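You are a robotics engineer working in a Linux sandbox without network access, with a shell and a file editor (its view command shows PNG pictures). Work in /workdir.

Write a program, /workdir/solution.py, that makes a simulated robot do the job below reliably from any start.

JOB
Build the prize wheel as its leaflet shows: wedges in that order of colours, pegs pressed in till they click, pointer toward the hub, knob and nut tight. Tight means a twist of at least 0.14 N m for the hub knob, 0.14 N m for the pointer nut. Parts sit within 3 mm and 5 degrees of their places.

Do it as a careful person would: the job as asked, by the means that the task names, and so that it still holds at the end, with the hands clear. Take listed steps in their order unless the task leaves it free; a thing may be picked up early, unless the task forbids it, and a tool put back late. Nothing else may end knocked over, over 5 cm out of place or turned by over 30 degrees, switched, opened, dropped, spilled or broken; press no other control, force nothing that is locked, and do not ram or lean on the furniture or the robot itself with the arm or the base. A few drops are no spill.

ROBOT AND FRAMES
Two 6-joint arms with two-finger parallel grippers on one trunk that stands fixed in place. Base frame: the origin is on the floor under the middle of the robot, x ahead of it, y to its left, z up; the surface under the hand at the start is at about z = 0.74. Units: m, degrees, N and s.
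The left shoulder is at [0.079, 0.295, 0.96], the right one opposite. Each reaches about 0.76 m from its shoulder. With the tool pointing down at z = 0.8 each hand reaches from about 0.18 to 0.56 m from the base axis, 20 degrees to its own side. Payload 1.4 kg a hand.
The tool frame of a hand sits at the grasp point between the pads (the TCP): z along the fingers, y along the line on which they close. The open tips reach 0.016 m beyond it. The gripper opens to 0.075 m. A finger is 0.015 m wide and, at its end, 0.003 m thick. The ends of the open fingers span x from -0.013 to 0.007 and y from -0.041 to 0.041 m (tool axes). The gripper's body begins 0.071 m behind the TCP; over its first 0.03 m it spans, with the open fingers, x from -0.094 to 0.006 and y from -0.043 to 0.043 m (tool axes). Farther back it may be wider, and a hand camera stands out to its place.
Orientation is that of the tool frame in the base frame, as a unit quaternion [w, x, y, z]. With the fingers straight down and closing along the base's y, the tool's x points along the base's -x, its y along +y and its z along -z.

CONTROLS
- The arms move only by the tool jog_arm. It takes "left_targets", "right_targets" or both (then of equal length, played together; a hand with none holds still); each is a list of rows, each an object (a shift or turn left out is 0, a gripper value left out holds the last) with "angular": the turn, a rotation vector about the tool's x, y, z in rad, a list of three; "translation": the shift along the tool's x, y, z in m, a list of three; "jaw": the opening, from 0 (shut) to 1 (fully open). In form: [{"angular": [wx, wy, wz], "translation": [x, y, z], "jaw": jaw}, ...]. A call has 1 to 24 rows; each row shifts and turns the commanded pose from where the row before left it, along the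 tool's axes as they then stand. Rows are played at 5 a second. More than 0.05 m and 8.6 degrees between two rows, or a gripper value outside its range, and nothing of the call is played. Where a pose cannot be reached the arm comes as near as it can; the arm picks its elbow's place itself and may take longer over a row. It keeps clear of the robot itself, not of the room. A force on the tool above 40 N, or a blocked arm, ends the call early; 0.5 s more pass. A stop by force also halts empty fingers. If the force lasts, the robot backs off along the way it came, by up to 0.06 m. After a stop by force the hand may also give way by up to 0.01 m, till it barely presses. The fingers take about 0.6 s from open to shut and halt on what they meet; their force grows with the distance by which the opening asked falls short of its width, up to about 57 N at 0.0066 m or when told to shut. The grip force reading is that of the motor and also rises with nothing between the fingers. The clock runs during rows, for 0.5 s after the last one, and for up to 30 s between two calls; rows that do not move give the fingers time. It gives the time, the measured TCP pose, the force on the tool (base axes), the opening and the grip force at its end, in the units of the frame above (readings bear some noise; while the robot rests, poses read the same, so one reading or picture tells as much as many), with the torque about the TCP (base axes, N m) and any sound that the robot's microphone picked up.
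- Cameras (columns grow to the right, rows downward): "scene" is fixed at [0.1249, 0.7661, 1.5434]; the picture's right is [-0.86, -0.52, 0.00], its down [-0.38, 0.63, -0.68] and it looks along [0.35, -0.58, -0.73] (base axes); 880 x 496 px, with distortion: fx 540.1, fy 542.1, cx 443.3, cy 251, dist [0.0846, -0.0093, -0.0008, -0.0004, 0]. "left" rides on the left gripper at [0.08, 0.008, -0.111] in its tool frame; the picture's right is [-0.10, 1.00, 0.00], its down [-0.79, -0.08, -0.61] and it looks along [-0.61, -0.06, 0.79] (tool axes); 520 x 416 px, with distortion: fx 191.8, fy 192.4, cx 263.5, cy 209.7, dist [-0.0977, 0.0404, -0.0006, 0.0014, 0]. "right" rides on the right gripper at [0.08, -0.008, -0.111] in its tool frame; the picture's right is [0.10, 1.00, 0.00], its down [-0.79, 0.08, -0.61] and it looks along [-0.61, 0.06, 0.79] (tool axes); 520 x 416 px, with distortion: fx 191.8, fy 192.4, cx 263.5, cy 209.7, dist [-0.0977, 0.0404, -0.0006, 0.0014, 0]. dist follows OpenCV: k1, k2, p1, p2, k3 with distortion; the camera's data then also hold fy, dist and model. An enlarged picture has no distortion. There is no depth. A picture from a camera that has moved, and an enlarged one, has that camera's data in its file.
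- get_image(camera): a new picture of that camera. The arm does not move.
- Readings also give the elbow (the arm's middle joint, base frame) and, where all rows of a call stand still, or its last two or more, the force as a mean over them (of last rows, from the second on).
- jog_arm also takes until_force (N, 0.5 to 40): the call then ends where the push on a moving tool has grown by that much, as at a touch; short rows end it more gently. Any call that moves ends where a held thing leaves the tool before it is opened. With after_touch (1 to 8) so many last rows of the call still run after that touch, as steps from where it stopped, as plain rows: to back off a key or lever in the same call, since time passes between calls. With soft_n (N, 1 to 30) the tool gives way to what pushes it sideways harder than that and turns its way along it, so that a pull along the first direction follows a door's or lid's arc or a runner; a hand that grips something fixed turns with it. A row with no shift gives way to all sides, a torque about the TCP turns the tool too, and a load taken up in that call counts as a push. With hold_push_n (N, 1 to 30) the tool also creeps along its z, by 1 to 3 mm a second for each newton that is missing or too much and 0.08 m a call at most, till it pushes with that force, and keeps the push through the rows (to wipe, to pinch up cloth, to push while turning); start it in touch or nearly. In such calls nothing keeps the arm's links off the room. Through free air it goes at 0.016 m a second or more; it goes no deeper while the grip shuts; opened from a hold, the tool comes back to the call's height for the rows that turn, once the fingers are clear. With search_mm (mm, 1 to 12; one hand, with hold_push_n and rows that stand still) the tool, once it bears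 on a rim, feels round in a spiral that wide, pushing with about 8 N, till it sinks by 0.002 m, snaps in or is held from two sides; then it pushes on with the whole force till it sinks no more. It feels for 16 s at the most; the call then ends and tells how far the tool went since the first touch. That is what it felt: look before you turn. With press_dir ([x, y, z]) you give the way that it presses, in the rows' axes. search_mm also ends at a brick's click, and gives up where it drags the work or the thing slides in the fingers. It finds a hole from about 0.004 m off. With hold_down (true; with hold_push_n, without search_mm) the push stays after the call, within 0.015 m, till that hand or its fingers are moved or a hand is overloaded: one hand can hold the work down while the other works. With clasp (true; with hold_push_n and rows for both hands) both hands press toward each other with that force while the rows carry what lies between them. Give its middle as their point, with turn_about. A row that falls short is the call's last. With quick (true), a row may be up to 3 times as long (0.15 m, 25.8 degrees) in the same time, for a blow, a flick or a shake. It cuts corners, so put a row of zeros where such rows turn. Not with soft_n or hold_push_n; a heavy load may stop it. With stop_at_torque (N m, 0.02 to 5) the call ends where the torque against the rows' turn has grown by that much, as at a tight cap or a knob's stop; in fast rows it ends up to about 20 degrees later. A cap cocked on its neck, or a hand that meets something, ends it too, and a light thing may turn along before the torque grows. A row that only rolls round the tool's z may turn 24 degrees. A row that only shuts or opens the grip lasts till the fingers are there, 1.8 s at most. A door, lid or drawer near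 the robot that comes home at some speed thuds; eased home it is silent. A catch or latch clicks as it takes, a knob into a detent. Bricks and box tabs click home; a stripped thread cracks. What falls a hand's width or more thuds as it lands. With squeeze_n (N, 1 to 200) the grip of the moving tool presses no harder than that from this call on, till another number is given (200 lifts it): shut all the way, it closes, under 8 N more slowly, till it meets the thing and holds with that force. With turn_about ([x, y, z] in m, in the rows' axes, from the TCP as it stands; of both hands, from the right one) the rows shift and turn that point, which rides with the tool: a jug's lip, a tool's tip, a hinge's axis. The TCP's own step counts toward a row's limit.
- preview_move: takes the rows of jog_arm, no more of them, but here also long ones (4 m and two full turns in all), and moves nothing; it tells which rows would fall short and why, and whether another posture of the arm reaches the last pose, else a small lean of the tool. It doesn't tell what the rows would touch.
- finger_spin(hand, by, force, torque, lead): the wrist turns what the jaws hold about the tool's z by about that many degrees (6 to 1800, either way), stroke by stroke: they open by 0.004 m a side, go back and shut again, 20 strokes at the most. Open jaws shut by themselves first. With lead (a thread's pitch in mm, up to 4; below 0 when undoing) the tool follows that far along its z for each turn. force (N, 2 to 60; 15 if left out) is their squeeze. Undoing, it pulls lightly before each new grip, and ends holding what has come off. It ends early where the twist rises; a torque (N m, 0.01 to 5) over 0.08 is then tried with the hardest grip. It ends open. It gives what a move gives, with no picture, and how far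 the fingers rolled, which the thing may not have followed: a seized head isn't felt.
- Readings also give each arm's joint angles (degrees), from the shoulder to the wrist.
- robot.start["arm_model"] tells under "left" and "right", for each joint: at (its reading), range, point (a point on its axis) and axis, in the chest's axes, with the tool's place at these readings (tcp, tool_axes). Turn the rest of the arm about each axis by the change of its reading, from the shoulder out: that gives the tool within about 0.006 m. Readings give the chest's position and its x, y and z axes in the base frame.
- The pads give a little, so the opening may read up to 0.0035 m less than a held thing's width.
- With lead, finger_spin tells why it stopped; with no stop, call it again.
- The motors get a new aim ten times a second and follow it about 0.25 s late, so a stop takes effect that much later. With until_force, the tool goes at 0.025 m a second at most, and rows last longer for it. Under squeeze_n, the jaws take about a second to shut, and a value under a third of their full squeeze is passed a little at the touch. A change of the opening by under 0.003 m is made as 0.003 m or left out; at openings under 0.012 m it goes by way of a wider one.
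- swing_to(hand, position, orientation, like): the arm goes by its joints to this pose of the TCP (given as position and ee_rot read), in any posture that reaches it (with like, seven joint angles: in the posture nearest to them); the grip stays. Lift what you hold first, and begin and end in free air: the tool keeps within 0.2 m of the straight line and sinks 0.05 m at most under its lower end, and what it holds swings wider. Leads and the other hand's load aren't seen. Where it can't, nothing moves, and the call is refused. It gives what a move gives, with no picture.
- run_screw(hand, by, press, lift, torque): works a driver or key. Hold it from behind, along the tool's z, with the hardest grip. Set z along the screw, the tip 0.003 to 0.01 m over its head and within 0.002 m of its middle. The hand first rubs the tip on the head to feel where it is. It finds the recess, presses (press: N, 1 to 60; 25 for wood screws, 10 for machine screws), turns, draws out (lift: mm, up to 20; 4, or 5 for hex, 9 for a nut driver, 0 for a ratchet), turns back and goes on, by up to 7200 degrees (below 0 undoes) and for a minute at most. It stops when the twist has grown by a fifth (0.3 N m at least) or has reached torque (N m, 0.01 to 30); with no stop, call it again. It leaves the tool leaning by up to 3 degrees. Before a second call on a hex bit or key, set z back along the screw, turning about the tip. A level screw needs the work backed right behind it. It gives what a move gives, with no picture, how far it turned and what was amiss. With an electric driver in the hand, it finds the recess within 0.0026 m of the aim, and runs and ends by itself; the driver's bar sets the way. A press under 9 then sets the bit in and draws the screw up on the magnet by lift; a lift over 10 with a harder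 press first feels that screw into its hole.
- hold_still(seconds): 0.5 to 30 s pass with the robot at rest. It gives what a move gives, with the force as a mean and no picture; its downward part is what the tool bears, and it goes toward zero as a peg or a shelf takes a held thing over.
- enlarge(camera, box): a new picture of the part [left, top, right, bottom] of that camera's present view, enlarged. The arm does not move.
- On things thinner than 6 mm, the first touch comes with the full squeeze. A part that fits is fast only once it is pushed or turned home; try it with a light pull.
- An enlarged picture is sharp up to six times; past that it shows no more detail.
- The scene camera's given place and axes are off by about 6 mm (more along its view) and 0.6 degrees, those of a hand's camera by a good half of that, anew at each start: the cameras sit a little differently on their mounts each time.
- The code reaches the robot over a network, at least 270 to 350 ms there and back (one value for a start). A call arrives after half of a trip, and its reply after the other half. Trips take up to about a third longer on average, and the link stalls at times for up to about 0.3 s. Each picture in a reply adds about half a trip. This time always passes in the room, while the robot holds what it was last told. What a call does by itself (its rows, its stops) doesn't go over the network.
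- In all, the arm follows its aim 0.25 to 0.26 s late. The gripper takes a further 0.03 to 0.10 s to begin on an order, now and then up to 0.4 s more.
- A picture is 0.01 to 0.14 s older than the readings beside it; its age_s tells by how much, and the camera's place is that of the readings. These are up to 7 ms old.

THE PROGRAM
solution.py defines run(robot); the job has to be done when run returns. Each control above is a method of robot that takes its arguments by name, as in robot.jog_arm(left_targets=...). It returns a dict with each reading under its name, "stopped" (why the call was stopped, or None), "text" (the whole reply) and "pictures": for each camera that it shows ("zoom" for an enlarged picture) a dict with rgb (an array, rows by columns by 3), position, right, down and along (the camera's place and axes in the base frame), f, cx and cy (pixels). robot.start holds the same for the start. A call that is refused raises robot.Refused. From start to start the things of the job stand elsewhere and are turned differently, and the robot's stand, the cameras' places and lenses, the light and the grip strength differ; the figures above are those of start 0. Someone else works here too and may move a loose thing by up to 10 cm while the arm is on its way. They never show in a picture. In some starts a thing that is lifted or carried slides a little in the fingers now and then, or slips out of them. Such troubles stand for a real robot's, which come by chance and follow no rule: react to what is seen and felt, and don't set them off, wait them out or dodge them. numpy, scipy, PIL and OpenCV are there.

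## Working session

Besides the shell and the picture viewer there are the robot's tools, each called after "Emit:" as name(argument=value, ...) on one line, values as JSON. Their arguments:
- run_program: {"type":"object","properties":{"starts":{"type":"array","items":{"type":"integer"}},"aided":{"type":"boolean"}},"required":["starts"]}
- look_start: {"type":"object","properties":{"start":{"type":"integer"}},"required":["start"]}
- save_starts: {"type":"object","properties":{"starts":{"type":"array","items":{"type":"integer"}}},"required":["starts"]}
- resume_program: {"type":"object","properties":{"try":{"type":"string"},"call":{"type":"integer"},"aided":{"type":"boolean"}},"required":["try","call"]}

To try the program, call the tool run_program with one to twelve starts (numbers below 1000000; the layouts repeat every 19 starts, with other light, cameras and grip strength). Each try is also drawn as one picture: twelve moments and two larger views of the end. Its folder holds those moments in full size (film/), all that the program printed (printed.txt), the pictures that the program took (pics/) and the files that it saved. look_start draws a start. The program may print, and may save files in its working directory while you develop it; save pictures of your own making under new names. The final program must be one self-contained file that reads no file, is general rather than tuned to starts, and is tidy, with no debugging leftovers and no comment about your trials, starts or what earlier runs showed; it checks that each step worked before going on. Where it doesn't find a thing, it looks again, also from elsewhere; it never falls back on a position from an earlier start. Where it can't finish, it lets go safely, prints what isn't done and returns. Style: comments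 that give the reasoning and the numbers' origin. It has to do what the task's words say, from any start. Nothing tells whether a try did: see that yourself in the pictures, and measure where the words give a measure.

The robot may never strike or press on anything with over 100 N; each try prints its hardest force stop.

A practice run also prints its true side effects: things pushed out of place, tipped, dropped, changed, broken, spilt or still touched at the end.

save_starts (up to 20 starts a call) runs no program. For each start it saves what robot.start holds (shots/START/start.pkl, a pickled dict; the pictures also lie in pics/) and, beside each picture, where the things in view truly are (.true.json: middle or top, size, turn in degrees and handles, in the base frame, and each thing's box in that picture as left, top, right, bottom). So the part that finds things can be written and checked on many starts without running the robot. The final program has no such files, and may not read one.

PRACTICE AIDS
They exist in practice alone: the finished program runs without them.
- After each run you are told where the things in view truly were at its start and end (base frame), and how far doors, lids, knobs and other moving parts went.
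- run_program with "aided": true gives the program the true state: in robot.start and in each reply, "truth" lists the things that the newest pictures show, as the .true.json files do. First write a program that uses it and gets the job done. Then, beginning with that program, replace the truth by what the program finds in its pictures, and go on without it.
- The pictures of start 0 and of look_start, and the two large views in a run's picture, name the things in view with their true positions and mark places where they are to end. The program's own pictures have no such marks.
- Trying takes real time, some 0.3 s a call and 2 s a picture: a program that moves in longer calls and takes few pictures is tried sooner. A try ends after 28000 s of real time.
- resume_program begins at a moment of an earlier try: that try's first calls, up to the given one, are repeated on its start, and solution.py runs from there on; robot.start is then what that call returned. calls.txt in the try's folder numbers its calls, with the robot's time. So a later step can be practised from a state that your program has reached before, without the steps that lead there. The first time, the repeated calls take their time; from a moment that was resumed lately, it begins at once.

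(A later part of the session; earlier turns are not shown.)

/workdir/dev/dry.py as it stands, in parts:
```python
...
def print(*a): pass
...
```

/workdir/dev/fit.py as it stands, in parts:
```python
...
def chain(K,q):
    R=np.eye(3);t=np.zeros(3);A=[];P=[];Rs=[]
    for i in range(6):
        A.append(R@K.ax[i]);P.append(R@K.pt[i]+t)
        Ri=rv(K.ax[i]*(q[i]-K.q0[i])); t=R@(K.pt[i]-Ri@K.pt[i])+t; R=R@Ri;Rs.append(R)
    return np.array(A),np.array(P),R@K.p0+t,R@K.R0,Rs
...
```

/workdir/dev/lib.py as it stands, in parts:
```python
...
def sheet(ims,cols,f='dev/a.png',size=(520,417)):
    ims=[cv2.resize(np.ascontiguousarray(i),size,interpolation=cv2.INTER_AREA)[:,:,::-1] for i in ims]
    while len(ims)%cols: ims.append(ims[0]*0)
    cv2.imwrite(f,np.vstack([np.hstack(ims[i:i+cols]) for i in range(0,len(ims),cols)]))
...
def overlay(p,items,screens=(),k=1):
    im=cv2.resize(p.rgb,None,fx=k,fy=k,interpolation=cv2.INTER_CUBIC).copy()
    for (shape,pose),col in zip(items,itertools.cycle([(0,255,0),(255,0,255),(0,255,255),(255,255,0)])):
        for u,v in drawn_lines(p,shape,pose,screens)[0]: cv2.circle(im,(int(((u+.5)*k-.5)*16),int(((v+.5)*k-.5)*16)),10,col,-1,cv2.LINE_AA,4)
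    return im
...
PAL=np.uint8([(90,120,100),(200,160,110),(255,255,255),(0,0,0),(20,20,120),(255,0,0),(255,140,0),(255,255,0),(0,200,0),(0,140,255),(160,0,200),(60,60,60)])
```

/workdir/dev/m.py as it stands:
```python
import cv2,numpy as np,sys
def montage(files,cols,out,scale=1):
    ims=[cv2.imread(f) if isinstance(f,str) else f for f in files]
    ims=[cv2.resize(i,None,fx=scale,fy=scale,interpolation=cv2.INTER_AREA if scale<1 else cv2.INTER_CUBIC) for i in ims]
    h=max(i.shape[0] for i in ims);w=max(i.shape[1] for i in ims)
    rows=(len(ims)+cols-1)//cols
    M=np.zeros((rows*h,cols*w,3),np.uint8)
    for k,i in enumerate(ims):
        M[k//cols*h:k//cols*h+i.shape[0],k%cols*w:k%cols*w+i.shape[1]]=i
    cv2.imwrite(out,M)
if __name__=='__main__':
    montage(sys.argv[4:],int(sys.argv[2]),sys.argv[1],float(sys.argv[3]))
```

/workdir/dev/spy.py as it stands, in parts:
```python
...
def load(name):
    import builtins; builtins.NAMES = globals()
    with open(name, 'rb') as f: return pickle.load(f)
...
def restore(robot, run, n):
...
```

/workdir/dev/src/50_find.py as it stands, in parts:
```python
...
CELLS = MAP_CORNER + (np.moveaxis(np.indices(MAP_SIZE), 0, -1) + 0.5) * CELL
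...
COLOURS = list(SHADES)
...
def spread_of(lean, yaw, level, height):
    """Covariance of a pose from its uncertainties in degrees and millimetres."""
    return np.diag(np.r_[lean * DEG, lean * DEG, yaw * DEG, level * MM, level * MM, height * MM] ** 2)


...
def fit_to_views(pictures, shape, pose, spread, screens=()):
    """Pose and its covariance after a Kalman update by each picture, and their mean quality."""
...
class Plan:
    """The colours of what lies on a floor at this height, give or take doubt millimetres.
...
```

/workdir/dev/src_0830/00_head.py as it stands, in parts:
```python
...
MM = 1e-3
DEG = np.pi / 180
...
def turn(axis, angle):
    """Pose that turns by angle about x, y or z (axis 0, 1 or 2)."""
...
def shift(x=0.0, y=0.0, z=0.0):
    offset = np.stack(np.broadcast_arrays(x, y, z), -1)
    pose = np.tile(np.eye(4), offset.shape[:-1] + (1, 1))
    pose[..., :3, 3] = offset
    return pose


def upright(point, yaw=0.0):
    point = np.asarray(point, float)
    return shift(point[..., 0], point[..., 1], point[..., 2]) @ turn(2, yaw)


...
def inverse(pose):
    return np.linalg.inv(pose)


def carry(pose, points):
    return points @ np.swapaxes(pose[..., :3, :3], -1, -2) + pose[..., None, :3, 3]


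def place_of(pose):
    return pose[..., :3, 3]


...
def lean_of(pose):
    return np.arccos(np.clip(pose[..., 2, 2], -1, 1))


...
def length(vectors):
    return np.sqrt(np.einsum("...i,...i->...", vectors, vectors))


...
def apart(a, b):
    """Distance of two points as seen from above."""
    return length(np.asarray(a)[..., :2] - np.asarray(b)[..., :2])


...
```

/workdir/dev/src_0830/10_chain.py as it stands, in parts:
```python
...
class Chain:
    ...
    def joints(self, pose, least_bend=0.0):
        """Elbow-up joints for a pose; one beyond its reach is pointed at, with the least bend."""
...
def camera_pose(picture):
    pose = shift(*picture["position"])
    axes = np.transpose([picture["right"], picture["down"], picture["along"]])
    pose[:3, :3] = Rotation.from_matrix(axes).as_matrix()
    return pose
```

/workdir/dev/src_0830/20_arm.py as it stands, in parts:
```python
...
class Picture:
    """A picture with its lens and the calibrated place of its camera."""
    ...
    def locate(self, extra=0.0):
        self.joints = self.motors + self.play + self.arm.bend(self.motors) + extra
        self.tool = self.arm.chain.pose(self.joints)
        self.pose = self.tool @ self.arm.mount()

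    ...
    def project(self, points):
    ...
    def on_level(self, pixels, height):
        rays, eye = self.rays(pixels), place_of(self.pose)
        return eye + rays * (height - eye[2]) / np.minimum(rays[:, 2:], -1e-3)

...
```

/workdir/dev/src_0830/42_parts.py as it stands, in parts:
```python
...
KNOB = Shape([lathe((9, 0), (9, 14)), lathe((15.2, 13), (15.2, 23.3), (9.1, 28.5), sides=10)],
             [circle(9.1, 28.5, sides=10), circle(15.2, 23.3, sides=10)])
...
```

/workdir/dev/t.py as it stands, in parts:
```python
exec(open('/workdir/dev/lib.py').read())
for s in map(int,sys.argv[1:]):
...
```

```bash
cd /workdir; cat > dev/g.sh <<'E'
grep -v "~ \|CHECKPOINT\|settle\|lower\|change in\|HEARD\|reach \|travel\|relocate\|SITE\|turn costs" /workdir/runs/$1/log.txt | sed 's/ merit 0.00//; s/ cost / /; s/ width.*//; s/\(stand\|disc\|wedge\|peg\|pointer\)([^)]*)//g' | grep -v " T *$" | awk -v a=$2 -v b=${3:-9999} '{k=substr($1,2)+0} k>=a && k<=b' | cut -c1-${W:-110}
E
bash dev/g.sh 047_start115 200 660
```

```text
#201 sight stand q 0.75 [0.2 -0.1 0.9] [-0.3 -0.0 -0.4]
#204 spot knob q 0.88 merit 0.88 [0.1 0.0 -10.6] [-0.3 -1.2 -2.3]
#208 gap 28.70 of 29.00
#211 TOPPLE knob -28 [516.9 -193.5 55.4]
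#214 TROUBLE dev drop 214
#226 found knob 0.74 [507.8 -196.5 28.7] 2
#226 PLAN knob right 6.13 final False tilt 28.00
#229 spot knob q 0.84 merit 0.83 [-0.4 0.2 0.0] [0.2 -1.0 -1.1]
#233 gap 28.70 of 29.00
#237 held knob q 0.87 [0.1 -0.3 0.7] [0.5 1.5 -0.5]
#240 PLAN knob right 8.50 final False tilt 0.00
#243 spot knob q 0.16 merit 0.09 [-0.0 -0.0 -0.1] [-4.6 0.5 0.4]
#243 TROUBLE the knob is not where it was
#291 found knob 0.43 [514.8 -263.7 21.8] 1
#291 PLAN knob right 8.80 final False tilt 15.02
#294 spot knob q 0.17 merit 0.08 [0.0 -0.0 2.6] [-1.4 2.2 -0.0]
#294 TROUBLE the knob is not where it was
#315 found knob 0.46 [510.7 -273.4 26.3] 1
#315 PLAN knob right 8.93 final False tilt 13.27
#318 spot knob q 0.11 merit 0.05 [0.0 -0.0 -10.4] [6.4 -5.1 -0.1]
#318 TROUBLE the knob is not where it was
#366 found knob 0.46 [519.3 -204.1 -3.0] 0
#369 spot nut q 0.67 merit 0.67 [0.1 -0.2 -1.0] [-1.7 -0.9 1.1]
#374 gap 20.90 of 21.00
#377 TOPPLE nut -28 [571.7 -115.7 45.1]
#380 TROUBLE dev drop 380
#392 found nut 0.62 [554.7 -146.1 20.7] 2
#392 PLAN nut right 9.08 final False tilt 20.00
#395 spot nut q 0.65 merit 0.64 [0.3 -0.3 -2.0] [0.8 0.4 0.1]
#402 gap 20.90 of 21.00
#405 held nut q 0.77 [0.7 -0.1 0.0] [0.3 0.1 -0.7]
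#409 PLAN nut right 2.26 final False tilt 28.00
#412 spot nut q 0.69 merit 0.68 [-0.1 0.2 -3.0] [-1.7 0.6 0.4]
#416 gap 20.70 of 21.00
#420 held nut q 0.78 [-1.1 0.1 0.8] [0.3 -0.5 -0.9]
#423 PLAN nut left 8.31 final False tilt 0.00
#429 spot nut q 0.63 merit 0.60 [-0.2 0.1 5.8] [5.9 -2.6 -0.4]
#433 gap 22.60 of 21.00
#437 held nut q 0.28 [0.4 -1.1 -0.5] [0.8 -0.6 -0.1]
#437 SLID nut q 0.66 [0.1 0.3 20.9] [3.2 -4.1 -0.8]
#441 PLAN nut left 1.50 final False tilt 28.00
#444 spot nut q 0.66 merit 0.64 [0.2 -0.4 1.4] [-1.9 0.2 -1.5]
#450 gap 20.50 of 21.00
#453 held nut q 0.77 [0.4 -1.8 0.2] [2.1 0.3 -0.3]
#453 SLID nut q 0.85 [0.4 -1.6 0.4] [3.9 0.8 -0.6]
#463 spot collar q 0.76 merit 0.68 [-0.0 0.0 0.6] [-1.4 1.7 -1.6]
#468 gap 22.80 of 24.00
#471 TOPPLE collar -28 [568.7 -115.4 47.5]
#474 TROUBLE dev drop 474
#486 found collar 0.66 [563.2 -120.0 -1.2] 0
#492 spot bearing q 0.72 merit 0.67 [-0.1 0.2 -3.1] [0.5 -1.8 -2.1]
#496 gap 30.80 of 32.00
#499 TOPPLE bearing -28 [515.8 400.3 55.1]
#502 TROUBLE dev drop 502
#606 TROUBLE the bearing is nowhere to be seen
#618 inspect bearing 0.13 0.00 [0.0 0.0 0.0] [0.0 0.0 0.0]
#618 inspect bearing 0.11 0.01 [0.0 0.0 0.0] [0.0 0.0 0.0]
#623 spot post q 0.98 merit 0.97 [-0.1 -0.3 -0.0] [-1.8 2.7 -0.1]
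#627 gap 19.80 of 21.00
#629 TOPPLE post -28 [513.0 424.5 75.9]
#632 TROUBLE dev drop 632
#644 found post 0.70 [516.9 435.1 8.6] 1
```

```bash
cd /workdir; cat > dev/t1.py <<'E'
import cv2,numpy as np,glob,sys
L=[a.split(':') for a in sys.argv[2:]]; cols=int(sys.argv[1]); ims=[]
for s,n in L:
    run=glob.glob(f'/workdir/runs/*_start{s}')[-1] if '_' not in s else '/workdir/runs/'+s
    f=f'{run}/fits/{int(n):04d}.jpg'
    if not glob.glob(f):
        ns=sorted(set(int(f.split('/')[-1].split('_')[0]) for f in glob.glob(f'{run}/pics/*.png'))-{0})
        calls=[int(l.split()[0]) for l in open(f'{run}/calls.txt') if 'enlarge' in l or 'get_image' in l]
        k=min(range(len(calls)),key=lambda k:abs(calls[k]-int(n))); f=glob.glob(f'{run}/pics/{ns[k]:03d}_*.png')[0]; n=calls[k]
    w=1300//cols; im=cv2.resize(cv2.imread(f),(w,w*4//5),interpolation=cv2.INTER_AREA); cv2.putText(im,f'{s[-3:]}:{n}',(4,w*4//5-8),0,.5,(0,0,255),2); ims.append(im)
while len(ims)%cols: ims.append(ims[0]*0)
cv2.imwrite('/workdir/dev/a.png',np.vstack([np.hstack(ims[i:i+cols]) for i in range(0,len(ims),cols)]))
E
cp dev/t1.py dev/see.py; python3 dev/see.py 4 115:237 115:243 115:294 115:318 115:429 115:437 115:508 115:511
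```

```text
(no output)
```

View /workdir/dev/a.png

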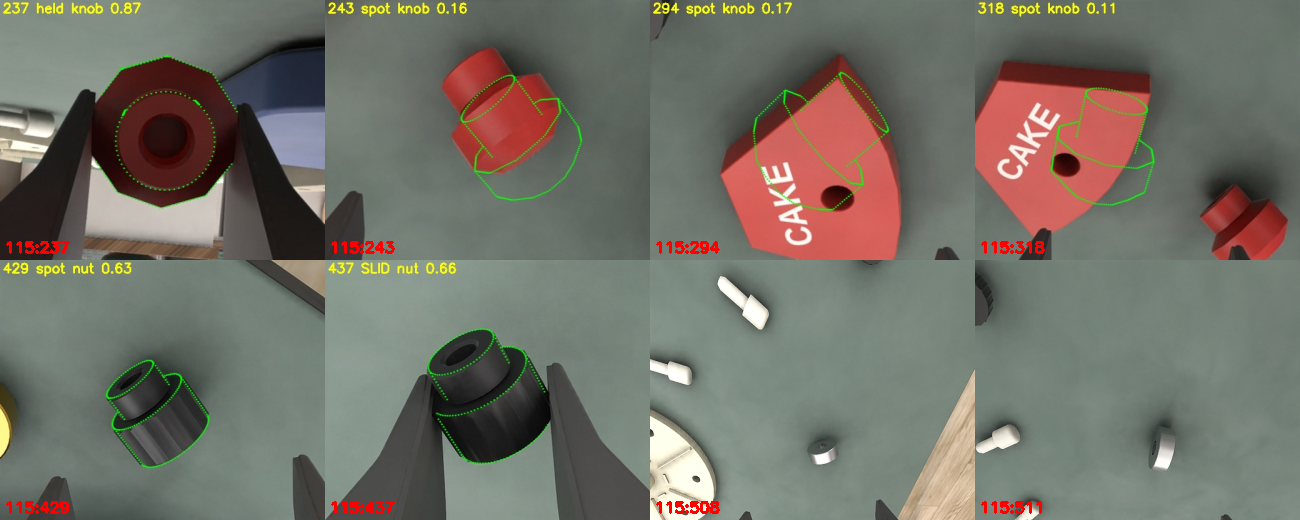

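```bash
cd /workdir; for s in 116 117 118; do echo == $s; bash dev/g.sh 047_start$s 130 | grep -v "gap \|held \|inspect\|TROUBLE dev" | sed 's/\[[^]]*\] \[[^]]*\]$//; s/final False //; s/TROUBLE the //; s/^#//' | grep -v "^[0-9]* T .*\(post\|collar\).*t[0-2])" | tr '\n' ';' | cut -c1-3800; echo; done; tail -12 runs/047_start116/log.txt | cut -c1-200
```

```text
== 116
133 spot collar q 0.79 merit 0.70 ;140 TOPPLE collar -20 [515.3 408.1 44.8];155 found collar 0.57 [509.7 408.1 -1.0] 0;159 spot bearing q 0.61 merit 0.56 ;169 TOPPLE bearing -20 [498.3 135.7 34.4];280 bearing is nowhere to be seen;295 spot post q 0.95 merit 0.93 ;302 TOPPLE post -28 [560.3 -13.8 87.0];328 found post 0.76 [625.8 -41.9 10.0] 1;419 bearing is nowhere to be seen;431 PLAN post right 5.49 final True tilt 42.00;434 spot post q 0.68 merit 0.62 ;445 sight stand q 0.72 ;450 probe sunk 4.00 ;451 probe sunk 6.17 ;459 spot post q 0.80 merit 0.60 ;464 spot knob q 0.92 merit 0.91 ;471 TOPPLE knob -28 [502.0 134.2 49.1];486 found knob 0.67 [623.1 189.9 12.3] 1;553 found bearing 0.42 [679.2 351.4 23.2] 1;553 PLAN bearing left 9.45 tilt 37.17;556 spot bearing q 0.13 merit 0.07 ;556 bearing is not where it was;559 PLAN knob left 8.67 tilt 34.00;562 spot knob q 0.66 merit 0.66 ;574 PLAN knob left 1.83 tilt 28.00;577 spot knob q 0.50 merit 0.50 ;592 spot nut q 0.59 merit 0.58 ;600 TOPPLE nut -20 [492.8 105.2 52.1];689 found nut 0.49 [504.5 -340.9 10.4] 1;707 gone nut;707 bearing is nowhere to be seen;739 found nut 0.43 [530.9 139.7 21.5] 2;757 found bearing 0.58 [692.6 360.1 28.0] 1;757 PLAN nut left 2.02 tilt 28.00;761 spot nut q 0.22 merit 0.12 ;761 nut is not where it was;800 gone bearing;809 found nut 0.43 [531.4 135.0 21.0] 2;809 PLAN nut left 4.01 tilt 28.00;812 spot nut q 0.41 merit 0.34 ;815 T bearing(489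,145,15 y0 t90);821 T bearing(492,139,16 y0 t65);822 T bearing(494,139,16 y0 t59);823 T bearing(495,138,16 y0 t56);824 T bearing(484,146,6 y0 t0);825 PLAN nut left 7.27 tilt 0.00;828 spot nut q 0.16 merit 0.08 ;828 nut is not where it was;867 found bearing 0.67 [489.0 130.4 -1.5] 0;867 found nut 0.60 [510.0 108.9 10.8] 1;867 PLAN nut left 8.36 tilt 20.00;870 spot nut q 0.68 merit 0.66 ;876 fingers did not close on the nut;879 PLAN nut left 8.67 tilt 20.00;882 spot nut q 0.66 merit 0.65 ;894 PLAN nut left 2.00 tilt 28.00;897 spot nut q 0.64 merit 0.63 ;912 spot collar q 0.84 merit 0.74 ;918 TOPPLE collar -20 [514.0 409.2 37.9];933 found collar 0.61 [501.2 411.8 -1.3] 0;936 spot bearing q 0.66 merit 0.61 ;943 TOPPLE bearing -20 [493.1 107.6 35.1];953 spot knob q 0.92 merit 0.92 ;961 TOPPLE knob -28 [493.7 109.6 55.6];976 found bearing 0.72 [500.9 77.6 -0.4] 0;1025 found knob 0.41 [455.3 189.2 11.9] 1;1025 TROUBLE no hand can move the knob as it has to;1093 found knob 0.44 [854.3 -358.4 1.1] 0;1098 spot nut q 0.70 merit 0.69 ;1107 TOPPLE nut -28 [500.5 142.9 54.6];1122 found nut 0.61 [494.3 142.7 19.4] 2;1122 PLAN nut left 2.90 tilt 28.00;1125 spot nut q 0.73 merit 0.72 ;1137 PLAN nut right 8.58 tilt 20.00;1142 spot nut q 0.69 merit 0.60 ;1150 SLID nut q 0.77 ;1154 PLAN nut right 2.12 tilt 28.00;1157 spot nut q 0.56 merit 0.52 ;1165 SLID nut q 0.79 ;1174 spot collar q 0.94 merit 0.84 ;1181 TOPPLE collar -28 [514.7 408.1 41.6];1196 found collar 0.56 [508.3 408.1 -1.6] 0;1199 spot bearing q 0.78 merit 0.73 ;1207 TOPPLE bearing -20 [490.1 108.3 48.7];1213 e();1213 VERDICT stand 443/50/0; bearing 257/16/90; disc 0/16/0; wedge 409/6/0y-27 611/6/0y7 549/6/0y15 296/6/0y-;1213 END real 1503.40;

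== 117
130 spot peg 6 q 0.97 merit 0.95 ;144 HOVER stand right 0.77;149 sight stand q 0.65 ;156 slid [-31.8 -14.0 -2.0 -0.4 -2.1 -1.3];159 sight stand q 0.69 ;164 spot collar q 0.81 merit 0.80 ;173 TOPPLE collar 31 [509.9 431.5 42.0];188 found collar 0.71 [542.5 430.3 -1.3] 0;188 PLAN bearing left 9.52 tilt 46.00;191 spot bearing q 0.75 merit 0.71 ;208 spot post q 0.82 merit 0.78 ;216 TOPPLE post -28 [535.1 -85.0 87.2];231 found post 0.76 [549.1 -73.2 9.7] 1;231 PLAN post right 6.46 tilt 31.00;234 spot post q 0.83 merit 0.75 ;245 PLAN post left 2.73 final True tilt 28.00;250 spot post q 0.83 merit 0.75 ;260 sight stand q 0.68 ;263 probe sunk -1.93 ;264 probe sunk 2.85 ;265 probe sunk 6.08 ;267 T  post(388,-124,118 y0 t179);269 T  post(382,-121,76 y0 t179);274 spot post q 0.82 merit 0.79 ;288 spot knob q 0.91 merit 0.91 ;295 TOPPLE knob -28 [524.0 -84.2 36.4];310 found knob 0.77 [509.9 -81.3 27.3] 2;310 PLAN knob right 4.10 tilt 28.00;313 spot knob q 0.85 merit 0.84 ;325 PLAN knob left 5.08 tilt 28.00;330 spot knob q 0.13 merit 0.06 ;330 knob is not where it was;393 found knob 0.49 [518.1 -197.9 42.4] 2;393 PLAN knob right 1.72 tilt 10.38;396 spot knob q 0.18 merit 0.09 ;396 knob is not where it was;500 knob is nowhere to be seen;517 spot nut q 0.63 merit 0.39 ;524 TOPPLE nut -20 [527.7 -84.4 52.0];635 nut is nowhere to be seen;651 spot collar q 0.96 merit 0.86 ;658 TOPPLE collar -28 [506.4 444.7 48.5];673 found collar 0.69 [506.1 441.4 -3.5] 0;676 spot bearing q 0.66 merit 0.59 ;685 TOPPLE bearing -20 [542.5 368.5 44.3];765 found knob 0.64 [803.8 -272.9 28.3] 2;792 found bearing 0.42 [271.7 -244.3 28.4] 1;792 PLAN bearing right 7.95 tilt 10.58;795 spot bearing q 0.12 merit 0.06 ;795 bearing is not where it was;816 found bearing 0.51 [271.4 -236.0 24.9] 1;816 PLAN bearing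 right 8.16 tilt 10.58;819 spot bearing q 0.12 merit 0.06 ;819 bearing is not where it was;840 found bearing 0.44 [271.9 -248.4 29.0] 1;840 PLAN bearing right 8.13 tilt 10.83;844 spot bearing q 0.29 merit 0.14 ;844 bearing is not where it was;874 found bearing 0.45 [269.0 -204.4 15.5] 1;874 found nut 0.46 [506.1 -53.7 -0.6] 0;874 PLAN bearing right 8.47 tilt 0.00;877 spot bearing q 0.18 merit 0.09 ;877 bearing is not where it was;985 bearing is nowhere to be seen;997 TROUBLE no hand can move the knob as it has to;1015 spot nut q 0.31 merit 0.27 ;1015 nut is not where it was;1024 spot collar q 0.91 merit 0.81 ;1031 TOPPLE collar -28 [507.2 442.4 51.1];1066 found bearing 0.41 [374.6 -293.5 16.3] 0;1077 found collar 0.71 [493.8 444.0 -2.7] 0;1077 PLAN knob left 5.27 tilt 28.00;1080 spot knob q 0.20 merit 0.17 ;1080 knob is not where it was;1088 spot bearing q 0.13 merit 0.08 ;1088 bearing is not where it was;1093 RESULT ['bearing', 'disc', 'red wedge', 'yellow wedge', 'blue wedge', 'orange wedge', 'green wedge', 'pu;1093 VERDICT stand 337/50/0; bearing 141/16/90; disc 0/16/0; wedge 431/6/0y-26 643/6/0y5 531/6/0y24 537/6/0y1;1093 END real 1377.24;

== 118
132 HOVER stand left 0.89;135 sight stand q 0.61 ;142 slid [0.3 -6.8 7.9 5.8 0.8 -0.0];145 sight stand q 0.67 ;148 spot bearing q 0.80 merit 0.75 ;155 TOPPLE bearing -28 [552.8 98.6 45.9];272 bearing is nowhere to be seen;288 spot post q 0.84 merit 0.82 ;295 TOPPLE post -28 [556.2 101.4 81.6];310 found post 0.70 [617.2 79.6 10.9] 1;408 bearing is nowhere to be seen;420 PLAN post left 6.91 tilt 24.00;423 spot post q 0.79 merit 0.76 ;430 SLID post q 0.74 ;434 PLAN post left 2.49 final True tilt 28.00;438 spot post q 0.86 merit 0.85 ;443 T post(471,536,11 y0 t91);448 sight stand q 0.72 ;451 probe sunk 1.88 ;452 probe sunk 5.37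 ;461 spot post q 0.86 merit 0.80 ;465 spot knob q 0.92 merit 0.91 ;474 TOPPLE knob -20 [558.6 100.8 48.4];489 found bearing 0.46 [599.6 277.2 32.9] 1;516 found knob 0.41 [572.8 92.2 25.8] 2;516 PLAN bearing left 8.68 tilt 28.69;519 spot bearing q 0.07 merit 0.03 ;519 bearing is not where it was;522 PLAN knob left 8.38 tilt 20.00;525 spot knob q 0.21 merit 0.16 ;525 knob is not where it was;620 found bearing 0.40 [700.6 -215.0 17.8] 1;650 found knob 0.41 [572.4 92.6 -3.8] 0;650 PLAN bearing right 13.45 tilt 42.00;655 spot bearing q 0.17 merit 0.08 ;655 bearing is not where it was;661 spot nut q 0.70 merit 0.69 ;668 TOPPLE nut -28 [569.1 -11.6 50.5];692 found nut 0.76 [541.6 -2.2 21.8] 2;710 found bearing 0.45 [579.7 255.6 10.5] 0;710 PLAN nut right 5.71 tilt 28.00;713 spot nut q 0.75 merit 0.74 ;726 PLAN nut right 10.91 tilt 34.00;729 spot nut q 0.71 merit 0.66 ;734 fingers did not close on the nut;737 PLAN nut left 10.03 tilt 42.00;742 spot nut q 0.69 merit 0.68 ;748 fingers did not close on the nut;751 PLAN nut right 11.88 tilt 42.00;756 spot nut q 0.70 merit 0.67 ;764 T bearing(557,68,15 y0 t90);769 T bearing(564,71,15 y0 t90);770 PLAN nut left 9.01 tilt 20.00;775 spot nut q 0.68 merit 0.68 ;787 PLAN nut left 2.00 tilt 28.00;791 spot nut q 0.66 merit 0.64 ;806 spot collar q 0.88 merit 0.78 ;812 TOPPLE collar -20 [507.1 146.0 36.0];827 found collar 0.70 [505.8 167.9 10.4] 1;827 PLAN collar left 7.82 tilt 0.00;830 spot collar q 0.74 merit 0.72 ;836 fingers did not close on the collar;839 PLAN collar left 8.23 tilt 0.00;842 spot collar q 0.11 merit 0.07 ;842 collar is not where it was;854 gone bearing;854 found bearing 0.56 [318.8 44.6 2.7] 0;854 found collar 0.69 [512.7 165.4 11.1] 1;854 PLAN collar left 8.64 tilt 0.00;857 spot collar q 0.79 merit 0.77 ;868 T collar(453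,318,12 y0 t90);869 PLAN collar left 1.78 tilt 28.00;873 spot collar q 0.64 merit 0.60 ;881 SLID collar q 0.96 ;889 spot bearing q 0.15 merit 0.08 ;889 bearing is not where it was;904 spot knob q 0.21 merit 0.14 ;904 knob is not where it was;1022 bearing is nowhere to be seen;1052 found knob 0.42 [580.8 87.2 13.8] 1;1145 bearing is nowhere to be seen;1157 PLAN knob left 9.58 tilt 20.00;1160 spot knob q 0.20 merit 0.17 ;1160 knob is not where it was;1203 found knob 0.45 [588.7 116.5 14.8] 1;1274 bearing is nowhere to be seen;1279 RESULT ['bearing', 'disc', 'red wedge', 'yellow wedge', 'blue wedge', 'orange wedge', 'green wedge', 'pu;1279 VERDICT stand 380/50/0; bearing 274/15/90; disc 0/16/0; wedge 480/6/0y5 626/6/0y-9 583/6/0y-30 528/6/0y3;1279 END real 1563.56;

    elif parts: topple(self, min(parts, key=lambda p: DEV['count'][p.name]))
                ~~~~~~^^^^^^^^^^^^^^^^^^^^^^^^^^^^^^^^^^^^^^^^^^^^^^^^^^^^^^
  File "solution.py", line 2603, in topple
    if np.isinf(costs.min()): return job.carry_out(bench.plan_aside(part, bench.stand.pose, 0.0))
                                     ~~~~~~~~~~~~~^^^^^^^^^^^^^^^^^^^^^^^^^^^^^^^^^^^^^^^^^^^^^^^
  File "solution.py", line 2367, in carry_out
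    note('PLAN', leg.part.name, leg.arm.side, 'cost', leg.cost, 'final', leg.final, 'tilt', (np.pi - lean_of(leg.part.pose @ leg.grip.hold)) / DEG, 'width', leg.grip.width / MM, 'span', leg.grip.span 
                 ^^^^^^^^^^^^^
AttributeError: 'NoneType' object has no attribute 'name'

#1213 VERDICT stand 443/50/0; bearing 257/16/90; disc 0/16/0; wedge 409/6/0y-27 611/6/0y7 549/6/0y15 296/6/0y-29 518/6/0y-4 142/6/0y12; collar 212/5/180; post 507/51/0; pointer 170/5/0y-76; peg 256/7/
#1213 END real 1503.40
```

```bash
cd /workdir; cat >> dev/lib.py <<'E'
def call_pics(job,run,a,b):
    ns=sorted(set(int(f.split('/')[-1].split('_')[0]) for f in glob.glob(f'/workdir/runs/{run}/pics/*.png'))-{0})
    calls=[int(l.split()[0]) for l in open(f'/workdir/runs/{run}/calls.txt') if 'enlarge' in l or 'get_image' in l]
    out=[]
    for c,n in zip(calls,ns):
        if a<=c<=b:
            log=[l for l in open(f'/workdir/runs/{run}/log.txt') if ' travel ' in l and int(l.split()[0][1:])<c]
            arm=job.arms['right' in log[-1]]
            f=glob.glob(f'/workdir/runs/{run}/pics/{n:03d}_*.png')[0]; raw=json.load(open(f[:-3]+'json')); raw['rgb']=cv2.imread(f)[:,:,::-1].copy()
            p=Picture(raw,None); p.arm,p.play,p.gap,p.call=arm,arm.play*0,0.075,c
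            p.motors=arm.chain.joints(arm.chain.seat@camera_pose(raw)@inverse(arm.chain.mount)); p.locate(); out.append(p)
    return out
def ck_before(run,n):
    import os
    return restore(R,run,max(k for k in (int(f[:-4]) for f in os.listdir(f'/workdir/runs/{run}/ck')) if k<=n))
def crop(p,point,r=0.035,im=None):
    c=p.project(np.array(point)[None])[0]; h=int(r*p.focal[0]/length(point-place_of(p.pose)))
    return cv2.resize(cv2.getRectSubPix(np.ascontiguousarray(p.rgb if im is None else im),(2*h,2*h),tuple(map(float,c))),(210,210),interpolation=cv2.INTER_CUBIC)
E
cat > dev/t1.py <<'E'
exec(open('/workdir/dev/lib.py').read())
import os; os.chdir('/tmp')
ims=[]
for run,a,b,pt in [('047_start115',246,256,None),('047_start117',333,342,None),('047_start118',477,489,(0.575,0.092)),('047_start116',477,486,(0.623,0.19))]:
    job=ck_before(run,a); part=job.bench.parts['knob']; P=call_pics(job,run,a,b)[:3]
    pl=Plan(P); c=COLOURS.index('red'); share=np.minimum(pl.low[c],pl.high[c])
    pt=np.array(pt if pt else part.last_seen[:2]); share=share*(apart(CELLS,pt)<0.04); ctr=(CELLS*share[...,None]**3).sum((0,1))/(share**3).sum()
    best=[]
    for slope in (-50,-25,0,25,50):
        for yaw in range(0,360,30):
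            T=upright(np.r_[ctr,0.014],yaw*DEG)@turn(1,(90+slope)*DEG)@shift(z=-0.017)
            pose,_,q=fit_to_views(P,KNOB,T,spread_of(9,10,2.5,1.5)); best.append((q,pose))
    q,pose=max(best,key=lambda f:f[0]); print(run,round(q,2),'lean',round(lean_of(pose)/DEG),'centre',carry(pose,np.array([[0,0,.018]]))[0]/MM,'lowest',carry(pose,KNOB.corners)[:,2].min()/MM)
    ims+=[crop(p,carry(pose,np.array([[0,0,.015]]))[0],0.03,overlay(p,[(KNOB,pose)])) for p in P]
for run,a,b,pt in [('047_start115',505,514,None),('047_start118',158,170,(0.557,0.068))]:
    job=ck_before(run,a); P=call_pics(job,run,a,b)[:3]
    pt=np.r_[pt,0.016] if pt else P[0].on_level(np.array([[276.,308]]),0.016)[0]
    ims+=[crop(p,pt,0.04) for p in P]+[crop(p,pt,0.04,PAL[p.labels]) for p in P]
sheet(ims,6,'/workdir/dev/a.png',(210,210))
E
python3 dev/t1.py
```

```text
047_start115 0.77 lean 62 centre [ 517.649 -201.526   14.493] lowest -1.8393606942425713
047_start117 0.72 lean 63 centre [506.033 -89.141  11.796] lowest -4.302493204409161
047_start118 0.72 lean 90 centre [568.208  93.676  13.106] lowest -1.7630239748011762
047_start116 0.51 lean 91 centre [621.015 172.361  11.816] lowest -3.4434942121029097
```

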